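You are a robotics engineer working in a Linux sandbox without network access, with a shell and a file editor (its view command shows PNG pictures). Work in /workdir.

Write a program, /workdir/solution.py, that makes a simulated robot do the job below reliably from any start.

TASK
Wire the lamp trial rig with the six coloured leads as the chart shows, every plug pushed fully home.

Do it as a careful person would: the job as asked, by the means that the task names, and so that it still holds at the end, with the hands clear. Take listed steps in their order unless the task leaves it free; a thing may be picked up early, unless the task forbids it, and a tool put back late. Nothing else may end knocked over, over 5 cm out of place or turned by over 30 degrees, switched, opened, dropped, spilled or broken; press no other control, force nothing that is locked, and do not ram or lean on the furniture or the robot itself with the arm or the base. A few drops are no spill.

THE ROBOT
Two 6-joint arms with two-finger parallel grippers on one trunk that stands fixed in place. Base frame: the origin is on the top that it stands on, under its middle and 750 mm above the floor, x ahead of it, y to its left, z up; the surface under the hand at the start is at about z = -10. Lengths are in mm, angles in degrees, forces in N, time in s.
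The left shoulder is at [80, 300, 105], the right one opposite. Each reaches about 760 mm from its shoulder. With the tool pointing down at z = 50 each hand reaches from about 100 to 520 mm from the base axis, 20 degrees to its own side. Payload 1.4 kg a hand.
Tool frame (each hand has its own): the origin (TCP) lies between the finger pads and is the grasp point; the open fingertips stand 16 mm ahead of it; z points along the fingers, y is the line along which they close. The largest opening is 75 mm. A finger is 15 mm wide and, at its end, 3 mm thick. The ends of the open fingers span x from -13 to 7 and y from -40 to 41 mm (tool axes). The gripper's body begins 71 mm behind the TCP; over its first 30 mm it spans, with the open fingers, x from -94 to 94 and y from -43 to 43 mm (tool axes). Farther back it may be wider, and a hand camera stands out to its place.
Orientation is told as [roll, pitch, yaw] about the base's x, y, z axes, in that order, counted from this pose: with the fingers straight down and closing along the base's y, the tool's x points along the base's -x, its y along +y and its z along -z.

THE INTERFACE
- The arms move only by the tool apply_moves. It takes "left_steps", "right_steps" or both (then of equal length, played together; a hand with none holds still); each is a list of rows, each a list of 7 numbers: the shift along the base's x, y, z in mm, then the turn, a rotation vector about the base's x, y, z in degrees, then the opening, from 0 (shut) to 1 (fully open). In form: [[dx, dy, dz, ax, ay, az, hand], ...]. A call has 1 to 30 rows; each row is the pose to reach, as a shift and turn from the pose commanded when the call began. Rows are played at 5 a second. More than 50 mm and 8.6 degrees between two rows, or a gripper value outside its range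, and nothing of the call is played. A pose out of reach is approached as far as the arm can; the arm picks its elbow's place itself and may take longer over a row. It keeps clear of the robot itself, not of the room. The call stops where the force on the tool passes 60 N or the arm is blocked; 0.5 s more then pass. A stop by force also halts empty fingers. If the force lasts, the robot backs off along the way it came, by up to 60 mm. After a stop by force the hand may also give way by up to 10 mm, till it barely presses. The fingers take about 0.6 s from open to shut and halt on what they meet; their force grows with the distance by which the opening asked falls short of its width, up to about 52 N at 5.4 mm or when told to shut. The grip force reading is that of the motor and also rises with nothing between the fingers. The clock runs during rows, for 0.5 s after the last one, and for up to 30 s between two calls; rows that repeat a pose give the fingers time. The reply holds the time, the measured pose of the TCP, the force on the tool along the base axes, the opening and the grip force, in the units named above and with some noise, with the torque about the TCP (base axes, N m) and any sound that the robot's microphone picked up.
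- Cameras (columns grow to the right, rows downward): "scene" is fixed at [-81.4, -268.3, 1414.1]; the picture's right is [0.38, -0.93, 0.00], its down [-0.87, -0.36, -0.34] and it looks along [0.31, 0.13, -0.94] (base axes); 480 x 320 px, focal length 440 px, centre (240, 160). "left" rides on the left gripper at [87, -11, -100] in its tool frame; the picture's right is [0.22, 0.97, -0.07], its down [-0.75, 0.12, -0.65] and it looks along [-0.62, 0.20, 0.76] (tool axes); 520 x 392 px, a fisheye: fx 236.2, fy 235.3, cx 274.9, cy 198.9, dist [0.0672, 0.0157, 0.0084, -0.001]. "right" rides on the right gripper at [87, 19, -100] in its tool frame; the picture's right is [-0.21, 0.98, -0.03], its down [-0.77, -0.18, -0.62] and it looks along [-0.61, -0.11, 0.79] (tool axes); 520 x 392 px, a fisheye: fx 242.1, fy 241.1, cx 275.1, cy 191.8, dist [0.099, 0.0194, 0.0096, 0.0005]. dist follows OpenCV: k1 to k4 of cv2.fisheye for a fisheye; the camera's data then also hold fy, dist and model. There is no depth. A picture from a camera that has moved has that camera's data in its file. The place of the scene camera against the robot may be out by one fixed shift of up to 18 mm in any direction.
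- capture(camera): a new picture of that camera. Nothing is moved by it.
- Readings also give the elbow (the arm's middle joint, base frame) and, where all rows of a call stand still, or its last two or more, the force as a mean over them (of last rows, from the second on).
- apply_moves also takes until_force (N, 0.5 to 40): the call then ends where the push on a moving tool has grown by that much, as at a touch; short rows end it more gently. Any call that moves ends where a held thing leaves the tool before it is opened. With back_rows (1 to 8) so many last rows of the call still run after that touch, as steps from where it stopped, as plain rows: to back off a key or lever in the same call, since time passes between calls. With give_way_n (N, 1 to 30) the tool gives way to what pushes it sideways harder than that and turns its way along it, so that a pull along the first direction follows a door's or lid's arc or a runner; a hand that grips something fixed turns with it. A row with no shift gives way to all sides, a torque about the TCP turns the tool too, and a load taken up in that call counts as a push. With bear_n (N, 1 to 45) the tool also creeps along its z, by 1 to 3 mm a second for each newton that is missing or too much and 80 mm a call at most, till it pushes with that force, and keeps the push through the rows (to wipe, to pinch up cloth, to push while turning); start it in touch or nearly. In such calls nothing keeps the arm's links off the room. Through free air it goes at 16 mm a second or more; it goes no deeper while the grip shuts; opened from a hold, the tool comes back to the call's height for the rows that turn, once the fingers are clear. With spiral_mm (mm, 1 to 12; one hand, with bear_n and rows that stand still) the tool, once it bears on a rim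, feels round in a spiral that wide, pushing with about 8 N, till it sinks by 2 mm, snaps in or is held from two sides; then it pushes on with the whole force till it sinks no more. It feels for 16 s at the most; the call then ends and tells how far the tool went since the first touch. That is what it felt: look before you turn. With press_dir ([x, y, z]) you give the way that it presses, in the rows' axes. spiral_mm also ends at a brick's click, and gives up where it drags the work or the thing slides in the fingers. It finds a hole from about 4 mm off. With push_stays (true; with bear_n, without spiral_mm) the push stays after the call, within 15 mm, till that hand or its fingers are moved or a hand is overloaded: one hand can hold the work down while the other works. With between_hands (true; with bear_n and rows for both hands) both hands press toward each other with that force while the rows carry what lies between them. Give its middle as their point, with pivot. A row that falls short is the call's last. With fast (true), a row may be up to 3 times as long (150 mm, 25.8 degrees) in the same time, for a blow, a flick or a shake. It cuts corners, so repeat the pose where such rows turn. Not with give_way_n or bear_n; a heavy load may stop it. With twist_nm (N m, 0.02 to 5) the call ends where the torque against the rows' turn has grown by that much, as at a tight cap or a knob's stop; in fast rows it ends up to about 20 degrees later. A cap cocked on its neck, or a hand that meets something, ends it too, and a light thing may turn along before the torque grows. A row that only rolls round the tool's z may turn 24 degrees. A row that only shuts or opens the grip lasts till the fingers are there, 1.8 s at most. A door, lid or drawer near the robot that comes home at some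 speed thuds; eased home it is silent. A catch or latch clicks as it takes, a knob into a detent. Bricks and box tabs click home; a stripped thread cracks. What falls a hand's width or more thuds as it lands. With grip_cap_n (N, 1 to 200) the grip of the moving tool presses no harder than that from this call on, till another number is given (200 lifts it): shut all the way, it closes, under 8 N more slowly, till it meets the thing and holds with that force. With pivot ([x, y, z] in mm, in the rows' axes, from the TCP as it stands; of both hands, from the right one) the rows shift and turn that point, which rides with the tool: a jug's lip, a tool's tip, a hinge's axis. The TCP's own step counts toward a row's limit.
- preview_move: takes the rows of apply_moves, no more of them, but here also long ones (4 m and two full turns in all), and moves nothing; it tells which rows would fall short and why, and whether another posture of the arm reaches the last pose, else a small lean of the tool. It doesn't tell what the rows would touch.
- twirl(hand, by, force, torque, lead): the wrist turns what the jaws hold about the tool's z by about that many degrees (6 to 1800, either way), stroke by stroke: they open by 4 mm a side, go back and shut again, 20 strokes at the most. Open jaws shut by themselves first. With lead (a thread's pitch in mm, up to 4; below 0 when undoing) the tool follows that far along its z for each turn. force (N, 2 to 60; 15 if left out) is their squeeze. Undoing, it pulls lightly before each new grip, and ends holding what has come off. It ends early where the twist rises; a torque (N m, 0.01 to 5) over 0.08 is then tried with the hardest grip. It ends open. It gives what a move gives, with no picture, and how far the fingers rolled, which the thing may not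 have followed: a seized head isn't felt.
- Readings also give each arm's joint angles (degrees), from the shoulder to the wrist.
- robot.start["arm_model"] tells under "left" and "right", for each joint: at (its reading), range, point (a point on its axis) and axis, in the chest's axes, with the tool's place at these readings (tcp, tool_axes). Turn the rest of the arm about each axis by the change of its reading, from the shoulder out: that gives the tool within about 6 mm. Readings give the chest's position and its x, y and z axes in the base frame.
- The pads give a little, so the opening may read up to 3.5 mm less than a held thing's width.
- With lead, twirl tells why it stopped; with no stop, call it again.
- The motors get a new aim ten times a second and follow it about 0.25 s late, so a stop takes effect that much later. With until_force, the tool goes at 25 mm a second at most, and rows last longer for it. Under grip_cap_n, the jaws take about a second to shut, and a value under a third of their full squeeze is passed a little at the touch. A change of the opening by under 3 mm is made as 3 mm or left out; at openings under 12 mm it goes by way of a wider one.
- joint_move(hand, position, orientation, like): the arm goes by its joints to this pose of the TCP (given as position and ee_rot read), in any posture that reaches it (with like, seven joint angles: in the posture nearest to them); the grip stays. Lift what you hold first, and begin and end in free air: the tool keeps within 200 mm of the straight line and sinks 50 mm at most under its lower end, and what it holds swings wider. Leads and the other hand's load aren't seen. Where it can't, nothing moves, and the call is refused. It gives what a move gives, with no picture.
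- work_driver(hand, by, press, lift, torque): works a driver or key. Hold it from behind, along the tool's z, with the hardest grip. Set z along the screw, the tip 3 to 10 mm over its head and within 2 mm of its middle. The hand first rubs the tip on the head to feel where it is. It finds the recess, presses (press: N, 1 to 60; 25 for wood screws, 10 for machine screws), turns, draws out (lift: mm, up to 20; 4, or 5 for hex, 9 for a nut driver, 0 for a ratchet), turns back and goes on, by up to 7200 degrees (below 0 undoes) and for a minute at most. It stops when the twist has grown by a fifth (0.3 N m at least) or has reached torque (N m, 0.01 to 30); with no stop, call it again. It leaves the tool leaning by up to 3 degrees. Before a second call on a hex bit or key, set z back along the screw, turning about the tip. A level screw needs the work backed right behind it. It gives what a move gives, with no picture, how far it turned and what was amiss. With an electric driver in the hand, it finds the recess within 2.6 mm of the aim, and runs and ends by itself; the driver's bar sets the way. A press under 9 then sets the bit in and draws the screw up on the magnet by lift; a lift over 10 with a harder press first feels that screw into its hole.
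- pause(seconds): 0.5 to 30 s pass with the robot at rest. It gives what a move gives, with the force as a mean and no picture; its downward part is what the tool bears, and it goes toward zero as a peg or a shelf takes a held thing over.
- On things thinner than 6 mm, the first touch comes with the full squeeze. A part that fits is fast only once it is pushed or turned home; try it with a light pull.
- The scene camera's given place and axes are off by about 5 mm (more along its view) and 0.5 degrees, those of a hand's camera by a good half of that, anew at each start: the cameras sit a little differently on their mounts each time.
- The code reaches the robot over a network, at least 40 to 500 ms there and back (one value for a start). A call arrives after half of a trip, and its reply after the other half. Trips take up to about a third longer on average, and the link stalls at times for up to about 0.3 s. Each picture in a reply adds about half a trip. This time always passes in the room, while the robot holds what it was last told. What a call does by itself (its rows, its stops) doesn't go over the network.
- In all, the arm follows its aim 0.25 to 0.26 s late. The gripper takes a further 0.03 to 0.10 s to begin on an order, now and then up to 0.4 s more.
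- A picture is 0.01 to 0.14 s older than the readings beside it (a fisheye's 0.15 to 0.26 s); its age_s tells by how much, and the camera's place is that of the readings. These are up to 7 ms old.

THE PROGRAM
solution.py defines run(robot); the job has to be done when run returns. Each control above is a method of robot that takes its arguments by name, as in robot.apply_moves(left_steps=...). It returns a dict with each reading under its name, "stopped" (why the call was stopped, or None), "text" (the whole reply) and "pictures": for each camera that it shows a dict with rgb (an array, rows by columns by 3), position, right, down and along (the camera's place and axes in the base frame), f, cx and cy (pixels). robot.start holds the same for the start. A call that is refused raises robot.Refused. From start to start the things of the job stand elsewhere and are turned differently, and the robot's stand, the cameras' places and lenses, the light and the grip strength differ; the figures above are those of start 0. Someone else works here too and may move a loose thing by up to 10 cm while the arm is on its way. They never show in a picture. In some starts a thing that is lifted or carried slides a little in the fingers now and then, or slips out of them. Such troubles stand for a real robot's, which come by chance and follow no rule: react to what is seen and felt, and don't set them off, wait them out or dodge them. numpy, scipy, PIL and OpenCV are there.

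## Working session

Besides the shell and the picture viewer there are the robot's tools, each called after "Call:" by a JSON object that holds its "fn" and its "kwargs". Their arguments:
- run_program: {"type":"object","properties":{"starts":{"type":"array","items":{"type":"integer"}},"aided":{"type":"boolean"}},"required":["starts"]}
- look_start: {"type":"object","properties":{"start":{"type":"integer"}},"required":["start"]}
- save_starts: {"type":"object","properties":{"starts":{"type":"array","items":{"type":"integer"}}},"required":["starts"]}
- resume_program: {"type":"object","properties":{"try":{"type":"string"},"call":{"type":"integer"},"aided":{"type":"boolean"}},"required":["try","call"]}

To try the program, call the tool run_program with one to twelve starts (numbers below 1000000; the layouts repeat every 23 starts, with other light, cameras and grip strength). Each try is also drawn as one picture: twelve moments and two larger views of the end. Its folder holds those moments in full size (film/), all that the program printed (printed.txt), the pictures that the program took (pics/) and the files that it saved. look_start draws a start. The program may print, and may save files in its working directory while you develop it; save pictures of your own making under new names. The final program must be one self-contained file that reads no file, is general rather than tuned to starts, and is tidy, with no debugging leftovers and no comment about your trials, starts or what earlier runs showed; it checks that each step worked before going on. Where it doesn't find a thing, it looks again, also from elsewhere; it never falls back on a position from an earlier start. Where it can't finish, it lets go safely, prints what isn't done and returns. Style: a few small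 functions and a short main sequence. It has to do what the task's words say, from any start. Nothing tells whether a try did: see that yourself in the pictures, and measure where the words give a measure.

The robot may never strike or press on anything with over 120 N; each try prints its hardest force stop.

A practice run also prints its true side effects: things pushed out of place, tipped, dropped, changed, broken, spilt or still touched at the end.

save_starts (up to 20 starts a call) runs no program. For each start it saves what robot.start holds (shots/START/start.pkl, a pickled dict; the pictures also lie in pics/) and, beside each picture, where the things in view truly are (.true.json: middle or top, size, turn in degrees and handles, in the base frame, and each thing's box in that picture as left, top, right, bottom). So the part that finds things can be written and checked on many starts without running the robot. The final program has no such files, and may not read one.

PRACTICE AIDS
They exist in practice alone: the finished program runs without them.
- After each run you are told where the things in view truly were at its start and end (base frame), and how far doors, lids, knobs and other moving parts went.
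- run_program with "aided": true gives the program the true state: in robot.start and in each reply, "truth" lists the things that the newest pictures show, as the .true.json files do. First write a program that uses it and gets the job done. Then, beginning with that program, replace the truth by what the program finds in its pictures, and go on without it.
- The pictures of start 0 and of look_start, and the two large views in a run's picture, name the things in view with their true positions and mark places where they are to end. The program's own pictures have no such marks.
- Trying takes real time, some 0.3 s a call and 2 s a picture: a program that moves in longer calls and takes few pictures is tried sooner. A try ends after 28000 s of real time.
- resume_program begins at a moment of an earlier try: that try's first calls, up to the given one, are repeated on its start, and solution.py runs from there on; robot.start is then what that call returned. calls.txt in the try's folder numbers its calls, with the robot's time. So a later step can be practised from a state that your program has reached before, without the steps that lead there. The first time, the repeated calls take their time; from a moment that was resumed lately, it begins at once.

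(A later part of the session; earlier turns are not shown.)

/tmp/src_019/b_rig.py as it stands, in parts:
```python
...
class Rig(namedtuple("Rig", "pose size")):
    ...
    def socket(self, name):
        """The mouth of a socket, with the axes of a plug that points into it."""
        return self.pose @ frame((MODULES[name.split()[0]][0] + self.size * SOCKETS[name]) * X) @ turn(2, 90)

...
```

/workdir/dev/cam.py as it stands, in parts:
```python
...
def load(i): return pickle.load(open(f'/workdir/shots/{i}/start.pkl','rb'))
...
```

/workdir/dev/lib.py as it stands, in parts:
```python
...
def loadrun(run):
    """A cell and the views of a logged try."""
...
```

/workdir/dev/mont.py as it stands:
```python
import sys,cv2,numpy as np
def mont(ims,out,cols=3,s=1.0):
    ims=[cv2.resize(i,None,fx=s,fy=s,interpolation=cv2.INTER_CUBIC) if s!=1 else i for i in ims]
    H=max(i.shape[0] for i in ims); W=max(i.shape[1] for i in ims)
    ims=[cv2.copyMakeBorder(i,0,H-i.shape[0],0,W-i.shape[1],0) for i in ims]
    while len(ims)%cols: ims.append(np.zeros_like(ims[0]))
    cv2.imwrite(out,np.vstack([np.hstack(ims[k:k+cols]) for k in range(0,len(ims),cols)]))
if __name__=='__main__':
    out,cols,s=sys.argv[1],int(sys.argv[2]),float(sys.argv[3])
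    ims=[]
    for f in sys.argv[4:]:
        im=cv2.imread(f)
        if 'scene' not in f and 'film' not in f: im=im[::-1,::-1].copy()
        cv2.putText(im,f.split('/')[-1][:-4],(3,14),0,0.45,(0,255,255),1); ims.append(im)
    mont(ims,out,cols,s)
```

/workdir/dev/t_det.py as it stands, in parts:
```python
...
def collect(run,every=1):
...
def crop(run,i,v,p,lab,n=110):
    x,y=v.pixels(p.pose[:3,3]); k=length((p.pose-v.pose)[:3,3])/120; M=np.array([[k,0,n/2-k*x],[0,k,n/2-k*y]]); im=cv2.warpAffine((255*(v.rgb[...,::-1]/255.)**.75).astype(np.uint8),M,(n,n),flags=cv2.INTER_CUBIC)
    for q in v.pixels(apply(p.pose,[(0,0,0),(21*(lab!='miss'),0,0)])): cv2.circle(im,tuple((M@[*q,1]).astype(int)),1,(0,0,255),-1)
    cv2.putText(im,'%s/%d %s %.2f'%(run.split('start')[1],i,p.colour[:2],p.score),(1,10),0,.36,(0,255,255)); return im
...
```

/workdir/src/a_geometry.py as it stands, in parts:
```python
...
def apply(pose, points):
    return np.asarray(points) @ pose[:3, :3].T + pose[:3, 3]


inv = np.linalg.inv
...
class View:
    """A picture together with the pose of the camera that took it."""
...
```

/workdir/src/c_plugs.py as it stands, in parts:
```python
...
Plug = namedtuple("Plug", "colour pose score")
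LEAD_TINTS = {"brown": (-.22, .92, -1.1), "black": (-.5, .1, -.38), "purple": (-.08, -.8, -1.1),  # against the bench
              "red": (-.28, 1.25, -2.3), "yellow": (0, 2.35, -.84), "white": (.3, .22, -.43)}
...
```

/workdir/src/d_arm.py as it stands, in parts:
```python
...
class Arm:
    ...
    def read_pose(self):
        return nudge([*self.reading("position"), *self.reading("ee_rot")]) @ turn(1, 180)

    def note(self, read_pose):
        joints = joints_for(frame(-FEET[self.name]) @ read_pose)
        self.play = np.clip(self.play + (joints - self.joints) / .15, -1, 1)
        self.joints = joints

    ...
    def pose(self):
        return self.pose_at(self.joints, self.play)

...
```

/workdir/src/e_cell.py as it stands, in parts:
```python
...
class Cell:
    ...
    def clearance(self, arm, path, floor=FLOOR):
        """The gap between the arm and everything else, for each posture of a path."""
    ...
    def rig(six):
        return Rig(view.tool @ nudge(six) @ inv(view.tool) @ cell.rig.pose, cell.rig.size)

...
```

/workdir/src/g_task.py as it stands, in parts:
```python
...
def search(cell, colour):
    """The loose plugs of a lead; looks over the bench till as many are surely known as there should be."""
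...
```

View /workdir/v/a.png

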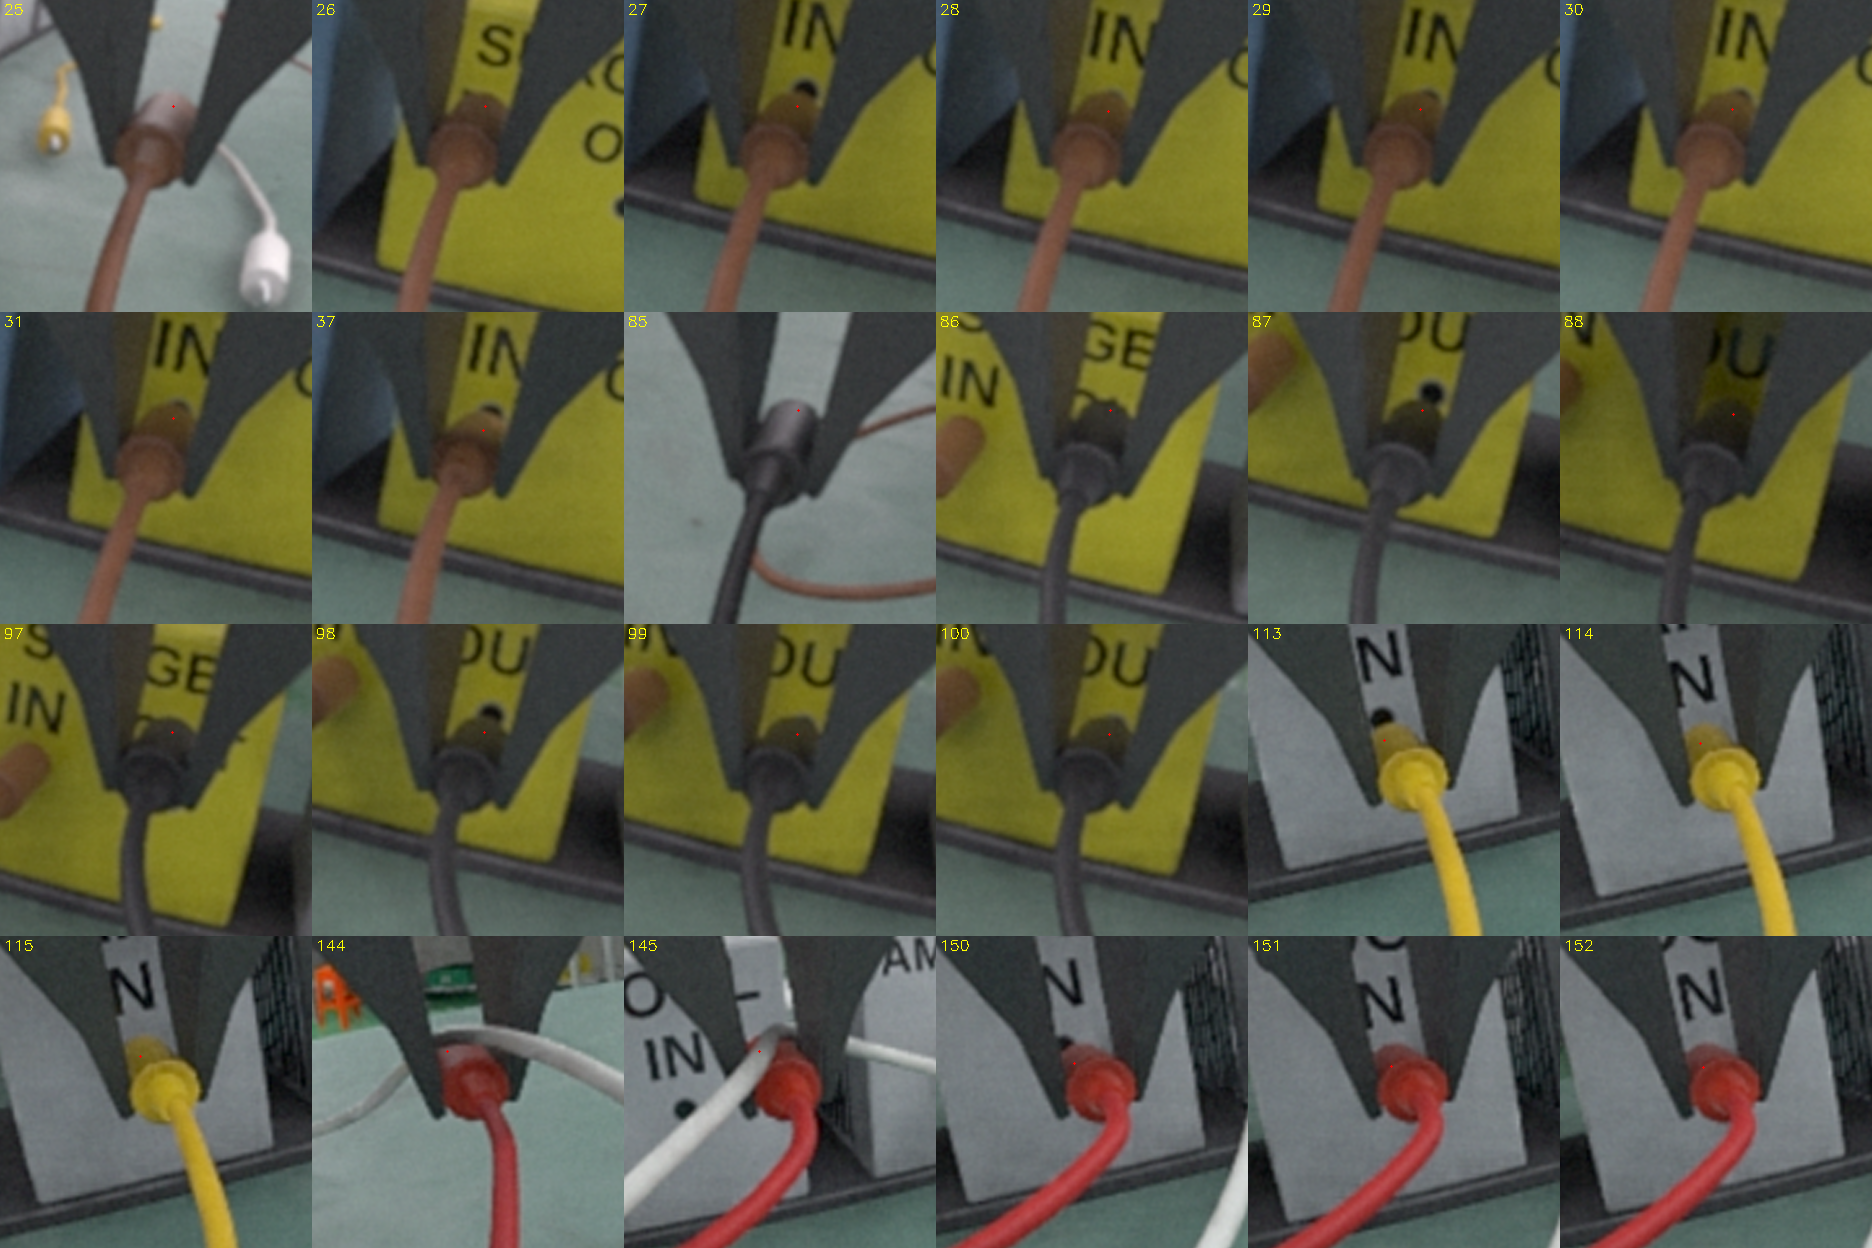

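```bash
cd /workdir && cat > /tmp/a.py <<'E'
exec(open('/workdir/dev/lib.py').read())
c,V,C=loadrun('023_start15')
S=c.rig.socket('SURGE OUT')
def tr(i,name):
    r=C[V[i].call-1][2]
    return [(np.round(apply(inv(S),t['centre']),1),{k:v for k,v in t.items() if k in('yaw','tilt','size','turn')}) for t in r.get('truth',[]) if t['name'].startswith(name) and 'plug' in t['name']]
for i in (87,88,89,90,98,99,100,101,*range(153,len(V))): print(i,tr(i,'black'))
print(C[V[88].call-1][2]['truth'][0])
a=c.arms[0]; tip=V[88].tip
for k in range(V[87].call,V[88].call):
    n,arg,r=C[k]; a.reply=r; a.note(a.read_pose()); P=inv(S)@a.pose()@tip
    print(k,P[:3,3],Rotation.from_matrix(P[:3,:3]).as_rotvec(degrees=True),r['left_ft_force'],r['stopped'],c.clearance(a,[a.joints],0), r['left_width'])
E
python3 /tmp/a.py
```

```text
87 [(array([-26.2,  -0.4,  -2.7]), {'size': [14.0, 14.0, 45.0], 'yaw': -89.0, 'tilt': 90}), (array([  -7.6, -156.4,   -1.7]), {'size': [14.0, 14.0, 45.0], 'yaw': -96.0, 'tilt': 91})]
88 [(array([-9.2, -1.2, -1.7]), {'size': [14.0, 14.0, 45.0], 'yaw': -84.0, 'tilt': 91}), (array([  -7.6, -156.4,   -1.7]), {'size': [14.0, 14.0, 45.0], 'yaw': -96.0, 'tilt': 91})]
89 [(array([-139.4,   41. ,  -37.7]), {'size': [14.0, 14.0, 45.0], 'yaw': -20.0, 'tilt': 90}), (array([  -7.6, -156.4,   -1.7]), {'size': [14.0, 14.0, 45.0], 'yaw': -95.0, 'tilt': 91})]
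90 [(array([-139.4,   41. ,  -37.7]), {'size': [14.0, 14.0, 45.0], 'yaw': -20.0, 'tilt': 90}), (array([  -7.6, -156.4,   -1.7]), {'size': [14.0, 14.0, 45.0], 'yaw': -95.0, 'tilt': 91})]
98 [(array([-27.3,  -1.3,  -2.7]), {'size': [14.0, 14.0, 45.0], 'yaw': -88.0, 'tilt': 90}), (array([  -7.6, -156.4,   -1.7]), {'size': [14.0, 14.0, 45.0], 'yaw': -94.0, 'tilt': 91})]
99 [(array([-24.2,  -0.5,  -0.7]), {'size': [14.0, 14.0, 45.0], 'yaw': -88.0, 'tilt': 90}), (array([  -7.6, -156.4,   -1.7]), {'size': [14.0, 14.0, 45.0], 'yaw': -94.0, 'tilt': 91})]
100 [(array([-24.2,  -0.5,  -0.7]), {'size': [14.0, 14.0, 45.0], 'yaw': -88.0, 'tilt': 89}), (array([  -7.6, -156.4,   -1.7]), {'size': [14.0, 14.0, 45.0], 'yaw': -94.0, 'tilt': 91})]
101 [(array([-25.2,  -0.4,  -0.7]), {'size': [14.0, 14.0, 45.0], 'yaw': -88.0, 'tilt': 90}), (array([  -7.6, -156.4,   -1.7]), {'size': [14.0, 14.0, 45.0], 'yaw': -94.0, 'tilt': 91})]
153 [(array([-7.2, -1.3, -1.7]), {'size': [14.0, 14.0, 45.0], 'yaw': -87.0, 'tilt': 91}), (array([  -7.6, -156.4,   -1.7]), {'size': [14.0, 14.0, 45.0], 'yaw': -94.0, 'tilt': 91})]
154 [(array([-7.2, -1.3, -1.7]), {'size': [14.0, 14.0, 45.0], 'yaw': -87.0, 'tilt': 91}), (array([  -7.6, -156.4,   -1.7]), {'size': [14.0, 14.0, 45.0], 'yaw': -94.0, 'tilt': 91})]
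155 [(array([-7.2, -1.3, -1.7]), {'size': [14.0, 14.0, 45.0], 'yaw': -87.0, 'tilt': 91}), (array([  -7.6, -156.4,   -1.7]), {'size': [14.0, 14.0, 45.0], 'yaw': -94.0, 'tilt': 91})]
156 [(array([-7.2, -1.3, -1.7]), {'size': [14.0, 14.0, 45.0], 'yaw': -87.0, 'tilt': 91}), (array([  -7.6, -156.4,   -1.7]), {'size': [14.0, 14.0, 45.0], 'yaw': -94.0, 'tilt': 91})]
{'name': 'brown rig lead', 'centre': [325.0, 228.0, 23.0], 'corners': [[380.0, 281.0, 37.0], [299.0, 253.0, 15.0], [290.0, 198.0, 13.0], [384.0, 191.0, 37.0]], 'top_z': 37.0}
500 [ 0.5   1.27 -1.25] [0.17 0.75 0.02] [-2.8, 1.0, 0.2] None [9.75] 12.7
501 [0.41 2.04 0.53] [0.1  0.62 0.06] [-2.6, 0.4, 0.3] None [11.02] 12.7
502 [ 0.33  1.44 -0.03] [0.18 0.56 0.32] [-2.2, 0.8, -0.7] None [10.98] 12.7
503 [ 0.15 -0.05  0.83] [0.4  0.6  0.32] [-1.7, 0.7, -1.0] None [11.69] 12.7
504 [ 1.   -0.08  1.25] [0.4 0.5 0. ] [-0.8, -0.1, -0.8] None [10.99] 12.7
505 [ 3.56 -0.93  0.08] [ 0.22  0.21 -0.05] [1.0, 1.4, -2.0] None [8.37] 12.7
506 [ 4.95 -1.37  0.23] [ 0.14 -0.12 -0.09] [0.1, -0.3, 0.9] None [6.99] 12.7
507 [8.61 0.24 1.5 ] [ 0.03 -0.93  0.4 ] [0.3, -1.2, -4.1] stopped in row 6 (left hand): the arm was blocked (hand on something outside); the commanded pose is now the measured one [3.68] 12.7
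508 [9.58 0.76 2.13] [-0.49 -1.84  0.5 ] [0.9, -1.3, -5.7] stopped in row 6 (left hand): the arm was blocked (hand on something outside); the commanded pose is now the measured one [3.09] 12.7
509 [6.39 1.64 0.87] [0.49 1.79 0.49] [-0.7, -3.0, -1.2] stopped in row 6 (left hand): the arm was blocked (hand on something outside); the commanded pose is now the measured one [4.72] 12.7
510 [9.79 1.97 2.81] [-0.8  -1.04  2.18] [2.2, -3.7, -7.3] stopped in row 6 (left hand): the arm was blocked (hand on something outside); the commanded pose is now the measured one [2.31] 12.7
511 [9.27 1.82 2.97] [-0.53 -0.73  0.13] [1.3, -3.7, -6.5] stopped in row 6 (left hand): the arm was blocked (hand on something outside); the commanded pose is now the measured one [3.33] 12.7
512 [8.74 1.49 1.85] [-1.45 -1.63  0.69] [-1.8, -1.7, -2.4] stopped in row 6 (left hand): the arm was blocked (hand on something outside); the commanded pose is now the measured one [4.09] 12.7
513 [ 6.01 -0.22  0.15] [ 0.65 -1.4   0.53] [2.0, 0.6, -5.9] None [6.62] 12.7Traceback (most recent call last):
  File "/tmp/a.py", line 11, in <module>
    n,arg,r=C[k]; a.reply=r; a.note(a.read_pose()); P=inv(S)@a.pose()@tip
                                    ~~~~~~~~~~~^^
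  File "/workdir/src/d_arm.py", line 60, in read_pose
    return nudge([*self.reading("position"), *self.reading("ee_rot")]) @ turn(1, 180)
                   ~~~~~~~~~~~~^^^^^^^^^^^^
  File "/workdir/src/d_arm.py", line 57, in reading
    return np.array(self.reply[f"{self.name}_{key}"])
                    ~~~~~~~~~~^^^^^^^^^^^^^^^^^^^^^^
KeyError: 'left_position'
```

```bash
cd /workdir && cat > dev/t_push.py <<'E'
"""Pushes per plug: grasp, depths, blocked messages."""
import re,sys,numpy as np
for run in sys.argv[1:]:
    o=''; line=''; n=0
    for l in open(f'/workdir/runs/{run}/dev.txt'):
        if ' plan plug_in' in l: head='%s %s '%(run[9:],l.split()[0])+' '.join(l.split()[-3:]); P=[]
        if ' F p' in l: P.append('%.1f'%float(re.search(r'\[(.*)\]',l)[1].split()[0]))
        if 'EXTRA' in l and 'blocked' in l: P.append('B:'+re.search(r'blocked (\(.*?\))?',l)[0][8:20]); P.append('')
        if 'push_in' in l:
            if len(P)>=10: print(head,' '.join(p for i,p in enumerate(P) if i%2 or p.startswith('B')),l.split()[-1])
            P=[]
E
python3 dev/t_push.py 023_start{1,6,15,22}; grep -h -o "blocked ([a-z ]*)" runs/*/dev.txt | sort | uniq -c
```

```text
     48 blocked (hand on something outside)Traceback (most recent call last):
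  File "/workdir/dev/t_push.py", line 8, in <module>
    if 'EXTRA' in l and 'blocked' in l: P.append('B:'+re.search(r'blocked (\(.*?\))?',l)[0][8:20]); P.append('')
                                                      ~~~~~~~~~~~~~~~~~~~~~~~~~~~~~~~~~~^^^
TypeError: 'NoneType' object is not subscriptable
```

```bash
cd /workdir && cat > dev/t_push.py <<'E'
"""Pushes per plug: grasp, depths, blocked messages."""
import re,sys,numpy as np
for run in sys.argv[1:]:
    for l in open(f'/workdir/runs/{run}/dev.txt'):
        if ' plan plug_in' in l: head='%s %s '%(run[9:],l.split()[0])+' '.join(l.split()[-3:]); P=[]; n=0
        if ' F p' in l:
            n+=1
            if n%2==0: P.append('%.1f'%float(re.search(r'\[(.*)\]',l)[1].split()[0]))
        if 'EXTRA' in l and 'blocked' in l and 'head' in dir(): P.append('H' if 'hand on' in l else 'B')
        if 'push_in' in l:
            if n>=8: print(head,' '.join(P),l.split()[-1])
            P=[]; n=0
E
python3 dev/t_push.py 023_start{1,6,15,22}; grep -h "blocked" runs/*/dev.txt | sed -E 's/[0-9.]+/N/g; s/^ *N +N +vN//' | cut -c1-250| sort | uniq -c | sort -rn | head
```

```text
1 768 right(t29,l20) DRIVER 3 2.4 5.8 6.2 H 7.6 H 11.2 H 6.7 H 9.3 H 9.2 H 12.0 False
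1 768 right(t29,l20) DRIVER 3 1.9 5.3 5.8 H 7.3 H 9.1 H 6.9 H 9.6 H 9.2 H 10.0 False
1 768 right(t29,l20) DRIVER 3 4.7 7.5 7.9 H 9.3 H 12.0 True
15 111 left(t40,l0) SURGE IN -0.4 1.9 3.2 B 5.5 B 9.1 True
15 139 left(t40,l0) SUPPLY OUT 1.7 3.9 B 5.7 B 9.6 True
15 165 left(t35,l0) DUSK OUT 1.8 4.4 5.9 B 10.8 True
15 197 left(t35,l0) DRIVER DIM 1.8 3.5 4.0 7.0 True
15 225 left(t35,l0) DRIVER IN 1.0 2.9 4.0 7.9 True
15 489 left(t29,l0) SURGE OUT 1.2 3.7 5.1 H 8.8 H 9.8 H 6.6 H 10.0 H 9.4 H 8.9 False
15 613 left(t35,l0) SURGE OUT 0.3 2.6 4.1 B 9.7 True
15 692 right(t35,l0) DRIVER 2 0.8 2.8 4.6 B 10.4 True
15 718 right(t35,l0) WARM IN 2.0 4.5 B 6.5 B 10.5 True
15 753 right(t35,l0) DRIVER 3 1.8 3.7 B 6.9 B 10.7 True
15 780 right(t35,l0) AMBER IN -4.0 -1.4 0.9 B 3.9 True
15 910 right(t35,l0) DRIVER 1 0.3 2.9 4.9 B 9.4 True
15 977 right(t40,l0) COOL IN 2.5 4.7 B 7.0 B 10.9 True
     23  EXTRA {'stopped in row N (right hand)': 'the arm was blocked; the commanded pose is now the measured one'} stopped in row N (right hand): the arm was blocked; the commanded pose is now the measured one
     15  EXTRA {'stopped in row N (right hand)': 'the arm was blocked; the commanded pose is now the measured one', 'heard': 'snap'} stopped in row N (right hand): the arm was blocked; the commanded pose is now the measured one
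     15  EXTRA {'stopped in row N (right hand)': 'the arm was blocked (hand on something outside); the commanded pose is now the measured one'} stopped in row N (right hand): the arm was blocked (hand on something outside); the commanded pose is now the meas
     11  EXTRA {'stopped in row N (left hand)': 'the arm was blocked; the commanded pose is now the measured one', 'heard': 'snap'} stopped in row N (left hand): the arm was blocked; the commanded pose is now the measured one
     11  EXTRA {'heard': 'snap', 'stopped in row N (right hand)': 'the arm was blocked; the commanded pose is now the measured one'} stopped in row N (right hand): the arm was blocked; the commanded pose is now the measured one
      9  EXTRA {'heard': 'snap', 'stopped in row N (left hand)': 'the arm was blocked; the commanded pose is now the measured one'} stopped in row N (left hand): the arm was blocked; the commanded pose is now the measured one
      6  EXTRA {'stopped in row N (left hand)': 'the arm was blocked; the commanded pose is now the measured one'} stopped in row N (left hand): the arm was blocked; the commanded pose is now the measured one
      6  EXTRA {'stopped in row N (left hand)': 'the arm was blocked (hand on something outside); the commanded pose is now the measured one'} stopped in row N (left hand): the arm was blocked (hand on something outside); the commanded pose is now the measur
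      5  TROUBLE the right arm stopped: stopped in row N (right hand): the arm was blocked; the commanded pose is now the measured one
      3  TROUBLE the left arm stopped: stopped in row N (left hand): the arm was blocked; the commanded pose is now the measured one
```

```bash
cd /workdir && ls runs/023_start15/film; grep -l "hand on" runs/*/dev.txt; for f in $(grep -l "hand on" runs/01*/dev.txt runs/02[012]*/dev.txt); do echo $f; grep -E "plan|hand on" $f | grep -B1 "hand on" | grep plan | cut -c1-150; done; python3 - <<'E'
import sys,glob; sys.path.insert(0,'dev')
import cv2
from mont import mont
ims=[]
for r in ('023_start15','023_start6','019_start3','019_start7'):
    f=sorted(glob.glob(f'runs/{r}/film/*.png')); f=[x for x in f if 'end' not in x]; im=cv2.imread(f[-1]); ims.append(cv2.resize(im,(960,640),interpolation=cv2.INTER_CUBIC))
mont(ims,'v/a.png',2)
E
```

```text
00_0s.png
01_44s.png
02_103s.png
03_179s.png
04_281s.png
05_395s.png
06_612s.png
07_840s.png
08_1041s.png
09_1217s.png
10_1497s.png
11_1669s.png
runs/016_start4/dev.txt
runs/019_start4/dev.txt
runs/019_start7/dev.txt
runs/023_start1/dev.txt
runs/023_start15/dev.txt
runs/016_start4/dev.txt
 516 1043 v180 plan  [white(269,-408,4|-31) 0.92 DRIVER 3 right(t29,l0) None]
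runs/019_start4/dev.txt
 378  893 v98 plan  [red(168,-479,5|-155) 0.98 COOL IN right(t29,l0) None]
runs/019_start7/dev.txt
 142  353 v45 plan  [purple(247,200,6|108) 0.94 DUSK OUT right(t35,l0) None]grep: runs/02[012]*/dev.txt: No such file or directory
```

View /workdir/v/a.png

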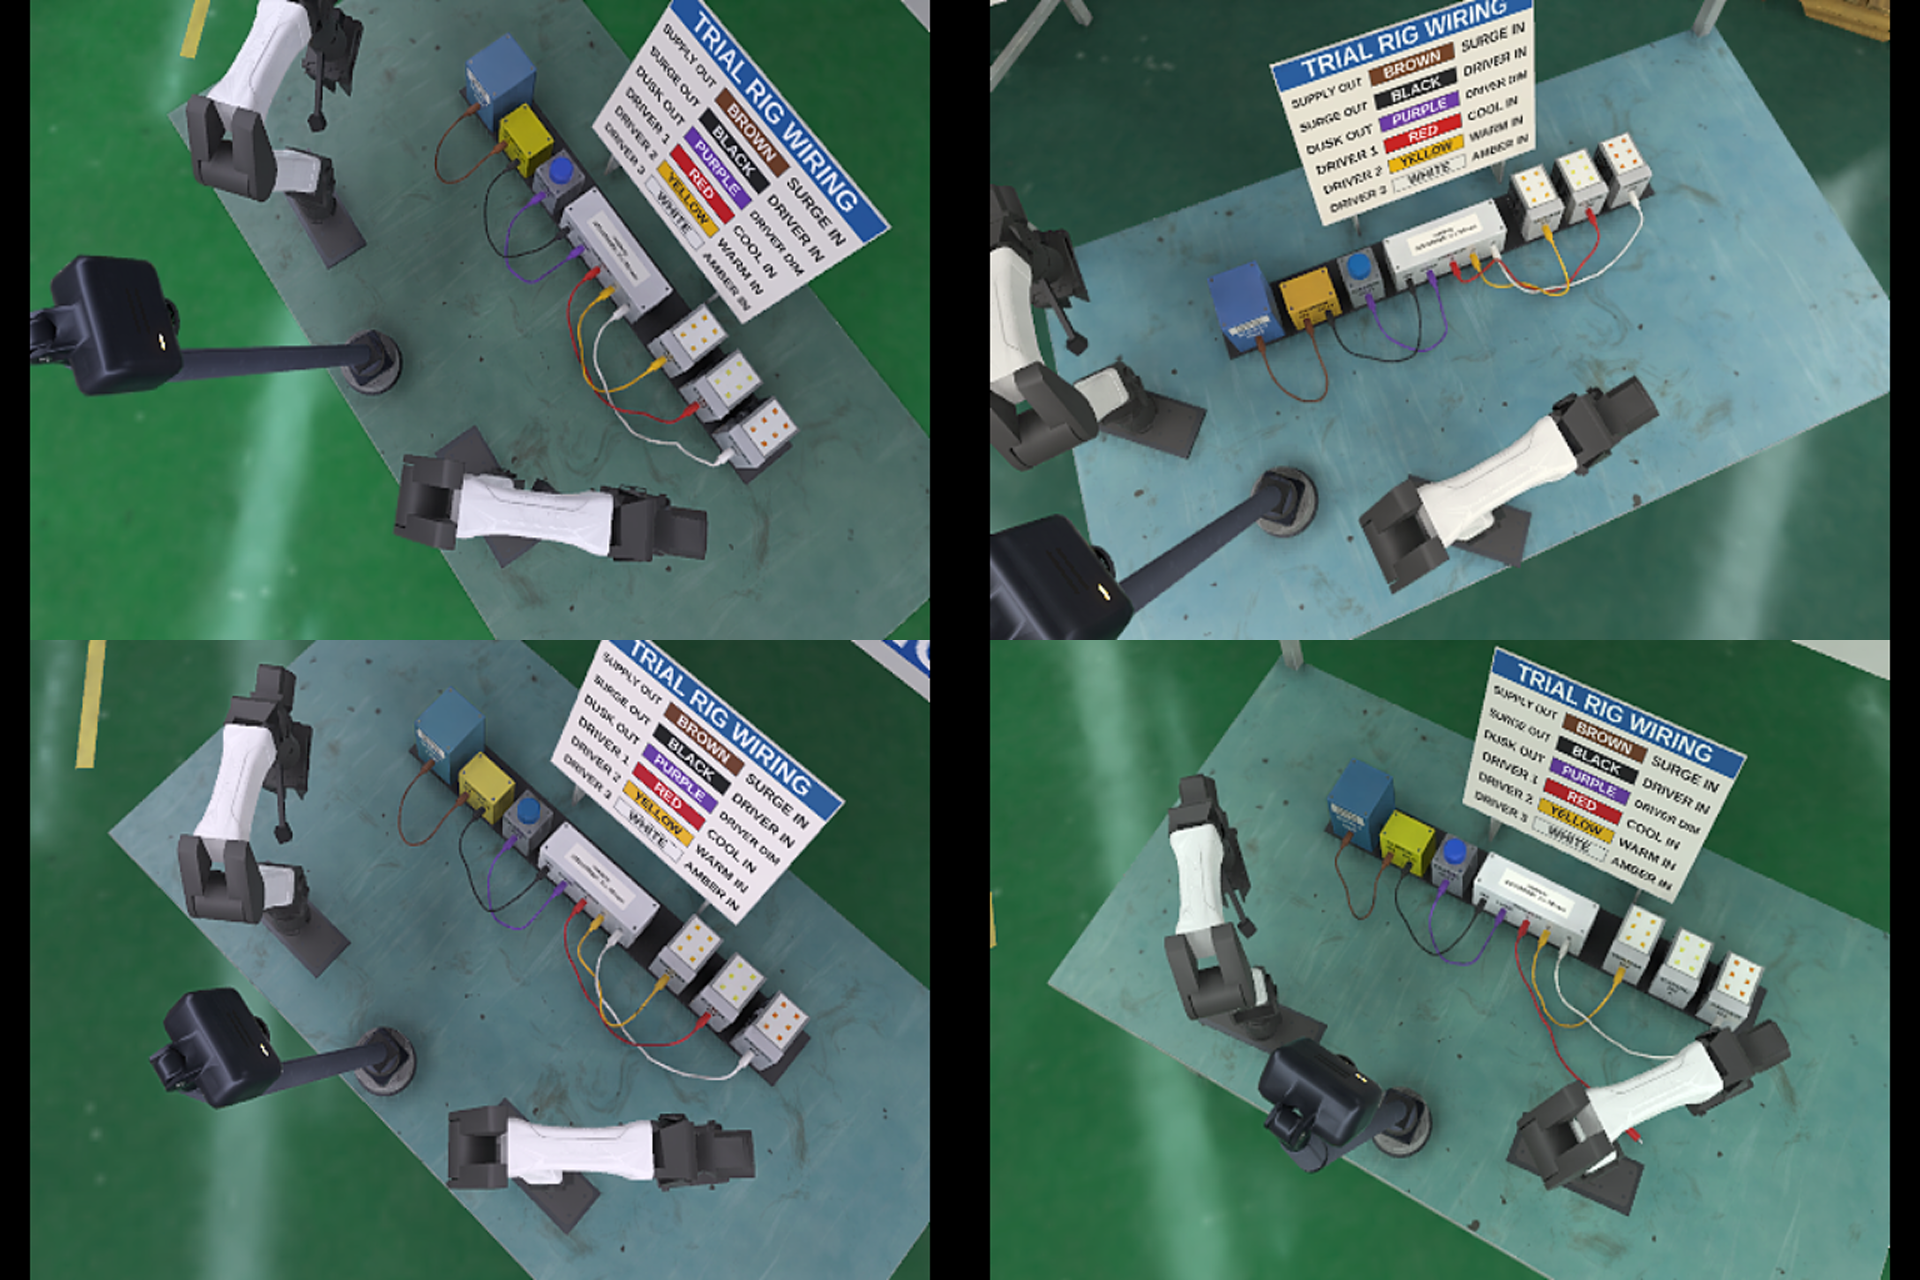

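```bash
cd /workdir && cat dev/t_det.py dev/t_blk.py; ls -la dev/det.pkl; ls runs/*/log.pkl
```

```text
"""Collects detections, labelled by the truth."""
from lib import *
import lib
def collect(run,every=1):
    c,V,C=loadrun(run); out=[]; miss=[]
    for i,v in enumerate(V):
        if v.tip is not None or i%every: continue
        c.plugs=[]; c.filled=v.filled; ws=c.note_bench(v); v.found=c.plugs; v.ws=ws
        v.T=[(t['name'].split()[0],np.array(t['centre'])) for t in C[v.call-1][2].get('truth',[]) if 'plug' in t['name']]
    W=[(i,v) for i,v in enumerate(V) if hasattr(v,'found')]
    pr=np.array([[*p.pose[:2,3],*t[:2]] for i,v in W for p in v.found for n,t in v.T if n==p.colour and p.score>.78 and length(t[:2]-p.pose[:2,3])<35])
    M=cv2.estimateAffinePartial2D(pr[:,2:].copy(),pr[:,:2].copy())[0]; z0=np.median([t[2] for i,v in W[:24] for n,t in v.T])
    for i,v in W:
        T=[(n,np.r_[M@[*t[:2],1],c.rig.bench()+6.5+t[2]-z0],t[2]-z0) for n,t in v.T]
        for p in v.found:
            m=[(n,dz) for n,t,dz in T if length(t[:2]-p.pose[:2,3])<12+2*dz and dz<20]; out.append((run,i,v,p,m[0][0] if m else None))
        for n,t,dz in T:
            if dz<20 and on_map(v.ws,t) and not any(length(t[:2]-p.pose[:2,3])<12+2*dz for p in v.found): miss.append((run,i,v,Plug(n,frame(t),dz/100),'miss'))
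    return out,miss
def crop(run,i,v,p,lab,n=110):
    x,y=v.pixels(p.pose[:3,3]); k=length((p.pose-v.pose)[:3,3])/120; M=np.array([[k,0,n/2-k*x],[0,k,n/2-k*y]]); im=cv2.warpAffine((255*(v.rgb[...,::-1]/255.)**.75).astype(np.uint8),M,(n,n),flags=cv2.INTER_CUBIC)
    for q in v.pixels(apply(p.pose,[(0,0,0),(21*(lab!='miss'),0,0)])): cv2.circle(im,tuple((M@[*q,1]).astype(int)),1,(0,0,255),-1)
    cv2.putText(im,'%s/%d %s %.2f'%(run.split('start')[1],i,p.colour[:2],p.score),(1,10),0,.36,(0,255,255)); return im
if __name__=='__main__':
    O=[];Ms=[]
    for run in sys.argv[1:]: o,m=collect(run); O+=o; Ms+=m
    for n in LEAD_TINTS: print(n,np.percentile([o[3].score for o in O if o[4]==n] or [0],[0,5,50]),sum(o[4]==n for o in O),'wrong',[o[3].colour for o in O if o[4]==n and o[3].colour!=n],'missed',sum(m[3].colour==n for m in Ms))
    F=sorted([o for o in O if o[4]!=o[3].colour],key=lambda o:-o[3].score); print(len(F),len(Ms))
    mont([crop(*o) for o in F[:42]+Ms[::len(Ms)//42+1]],'/workdir/v/a.png',14)
exec(open('/workdir/dev/lib.py').read())
import re
ok=[]
for run in sys.argv[1:]:
    D=pickle.load(open(f'runs/{run}/log.pkl','rb'))
    for e in D['events']:
        if e[0]!='push_in': continue
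        for i,k in enumerate(range(e[1],e[2])):
            n,kw,r=D['calls'][k]; R=np.array(list(kw.values())[0]); d,a=length(R[:,:3]),length(R[:,3:6])
            if r['stopped']:
                row=int(re.search(r'row (\d+)',r['stopped'])[1]); print(run,k,i,'row',row,'of',len(R),'peak row',d.argmax()+1,d[row-2:row].round(),a[row-2:row].round(),d.max().round(),a.max().round(),r.get('heard'),'dt',round(r['time_s']-D['calls'][k-1][2].get('time_s',0),1),r['stopped'][30:50])
            else: ok.append((d.max().round(),a.max().round(),i,len(R),round(r['time_s']-D['calls'][k-1][2].get('time_s',0),1)))
print(np.array(sorted(ok)[-8:]).T); print(np.array(sorted(ok,key=lambda x:x[1])[-8:]).T)
-rw-r--r-- 1 agent agent 58782128 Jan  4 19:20 dev/det.pkl
runs/003_start0/log.pkl
runs/004_start0/log.pkl
runs/005_start0/log.pkl
runs/005_start23/log.pkl
runs/006_start0/log.pkl
runs/007_start0/log.pkl
runs/011_start0/log.pkl
runs/012_start0/log.pkl
runs/013_start0/log.pkl
runs/014_start0/log.pkl
runs/015_start1/log.pkl
runs/015_start2/log.pkl
runs/015_start3/log.pkl
runs/015_start4/log.pkl
runs/015_start5/log.pkl
runs/015_start6/log.pkl
runs/016_start3/log.pkl
runs/016_start4/log.pkl
runs/019_start3/log.pkl
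runs/019_start4/log.pkl
runs/019_start7/log.pkl
runs/023_start1/log.pkl
runs/023_start15/log.pkl
runs/023_start22/log.pkl
runs/023_start6/log.pkl
```

```bash
cd /workdir/dev && rm det.pkl && cat > t_col2.py <<'E'
from t_det import *
O=[];Ms=[]
for run in sys.argv[2:]: o,m=collect(run,2 if run=='023_start22' else 1); O+=o; Ms+=m
def plain(o): v=View.__new__(View); v.__dict__.update({k:o[2].__dict__[k] for k in('pose','focal','centre','fisheye','tool','opening','file')}); return (o[0],o[1],v.__dict__,tuple(o[3]),o[4])
pickle.dump(([plain(o) for o in O],[plain(o) for o in Ms]),open(sys.argv[1],'wb'))
E
(python3 t_col2.py /tmp/d1.pkl 023_start22 023_start6 019_start3 019_start4 & python3 t_col2.py /tmp/d2.pkl 023_start1 023_start15 019_start7 015_start2 015_start5; wait) 2>&1 | tail; cat > t_sc.py <<'E'
from t_det import *
import functools
@functools.lru_cache(None)
def rgb(f): return cv2.imread(f)[...,::-1].copy()
def un(o): v=View.__new__(View); v.__dict__.update(o[2]); v.rgb=rgb(v.file); return (o[0],o[1],v,Plug(*o[3]),o[4])
O=[];Ms=[]
for f in sorted(glob.glob('/tmp/d?.pkl')): a,b=pickle.load(open(f,'rb')); O+=map(un,a); Ms+=map(un,b)
if __name__=='__main__':
    for n in LEAD_TINTS: print(n,np.percentile([o[3].score for o in O if o[4]==n==o[3].colour] or [0],[5,25,50]),sum(o[4]==n for o in O),'false',np.sort([o[3].score for o in O if o[4]!=n==o[3].colour])[::-1][:40:4],'missed',sum(m[3].colour==n for m in Ms))
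    F=sorted([o for o in O if o[4]!=o[3].colour],key=lambda o:-o[3].score); T=[o for o in O if o[4]==o[3].colour and o[3].score<.8]; print(len(F),len(T),len(Ms))
    mont([crop(*o) for o in F[:48]+T[::len(T)//48][:48]+Ms[::len(Ms)//48][:48]],'/workdir/v/a.png',16)
E
python3 t_sc.py
```

```text
Still running in the background as job /tmp/bash_jobs.1000/1c6f720ecd02 (pid 5761).
```

View /workdir/v/a.png

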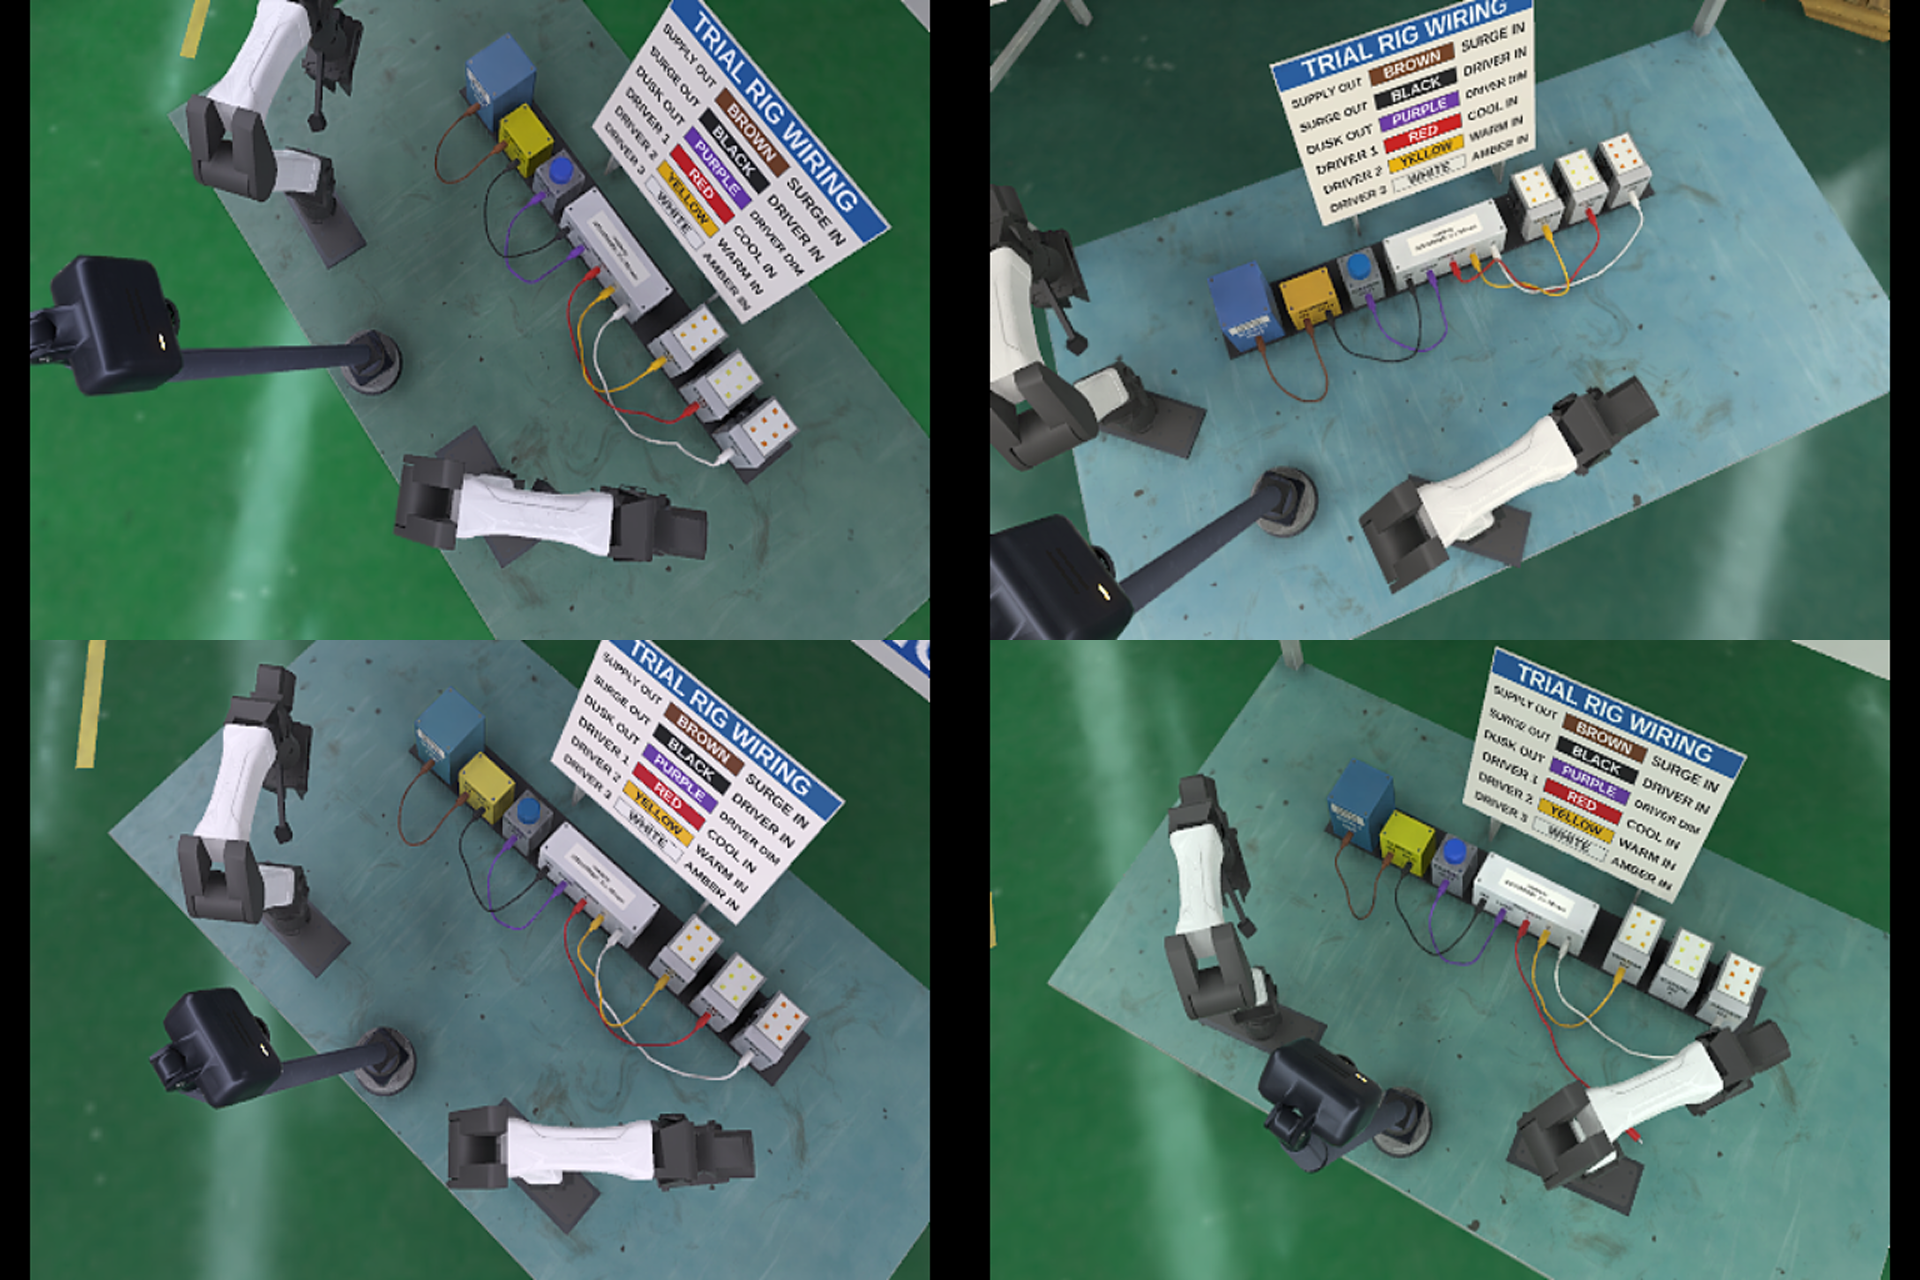

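```bash
cd /tmp/bash_jobs.1000/1c6f720ecd02; tail -20 stdout stderr; ls -la /tmp/d?.pkl; free -m
```

```text
-rw-r--r-- 1 agent agent 429454 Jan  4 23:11 /tmp/d1.pkl
-rw-r--r-- 1 agent agent 491389 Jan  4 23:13 /tmp/d2.pkl
               total        used        free      shared  buff/cache   available
Mem:            3984         350        3264          13         601        3634
Swap:              0           0           0tail: option used in invalid context -- 2
```

```bash
cd /tmp/bash_jobs.1000/1c6f720ecd02; cat stdout stderr | tail -n 30
```

```text
brown [0.84 0.92 0.96] 202 false [0.87 0.7  0.66 0.63 0.62] missed 0
black [0.67 0.79 0.86] 282 false [0.78 0.74 0.74 0.73 0.73 0.72 0.72 0.72 0.71 0.71] missed 22
purple [0.81 0.91 0.95] 309 false [0.82 0.76 0.73 0.72 0.7  0.69 0.68 0.67 0.66 0.65] missed 0
red [0.85 0.91 0.95] 329 false [0.84 0.82] missed 5
yellow [0.81 0.9  0.93] 263 false [0.74 0.69 0.66 0.65 0.62] missed 0
white [0.76 0.83 0.87] 34 false [0.99 0.97 0.96 0.95 0.95 0.94 0.94 0.93 0.93 0.93] missed 1
435 119 28
Traceback (most recent call last):
  File "/workdir/dev/t_sc.py", line 11, in <module>
    mont([crop(*o) for o in F[:48]+T[::len(T)//48][:48]+Ms[::len(Ms)//48][:48]],'/workdir/v/a.png',16)
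                                                        ~~^^^^^^^^^^^^^^^
ValueError: slice step cannot be zero
```

```bash
cd /workdir/dev && sed -i "s/if o\[4\]!=o\[3\].colour\],key/if o[4]!=o[3].colour!='white'],key/; s/Ms\[::len(Ms)\/\/48\]\[:48\]/Ms/" t_sc.py && python3 t_sc.py | tail -n 1
```

```text
201 119 28
```

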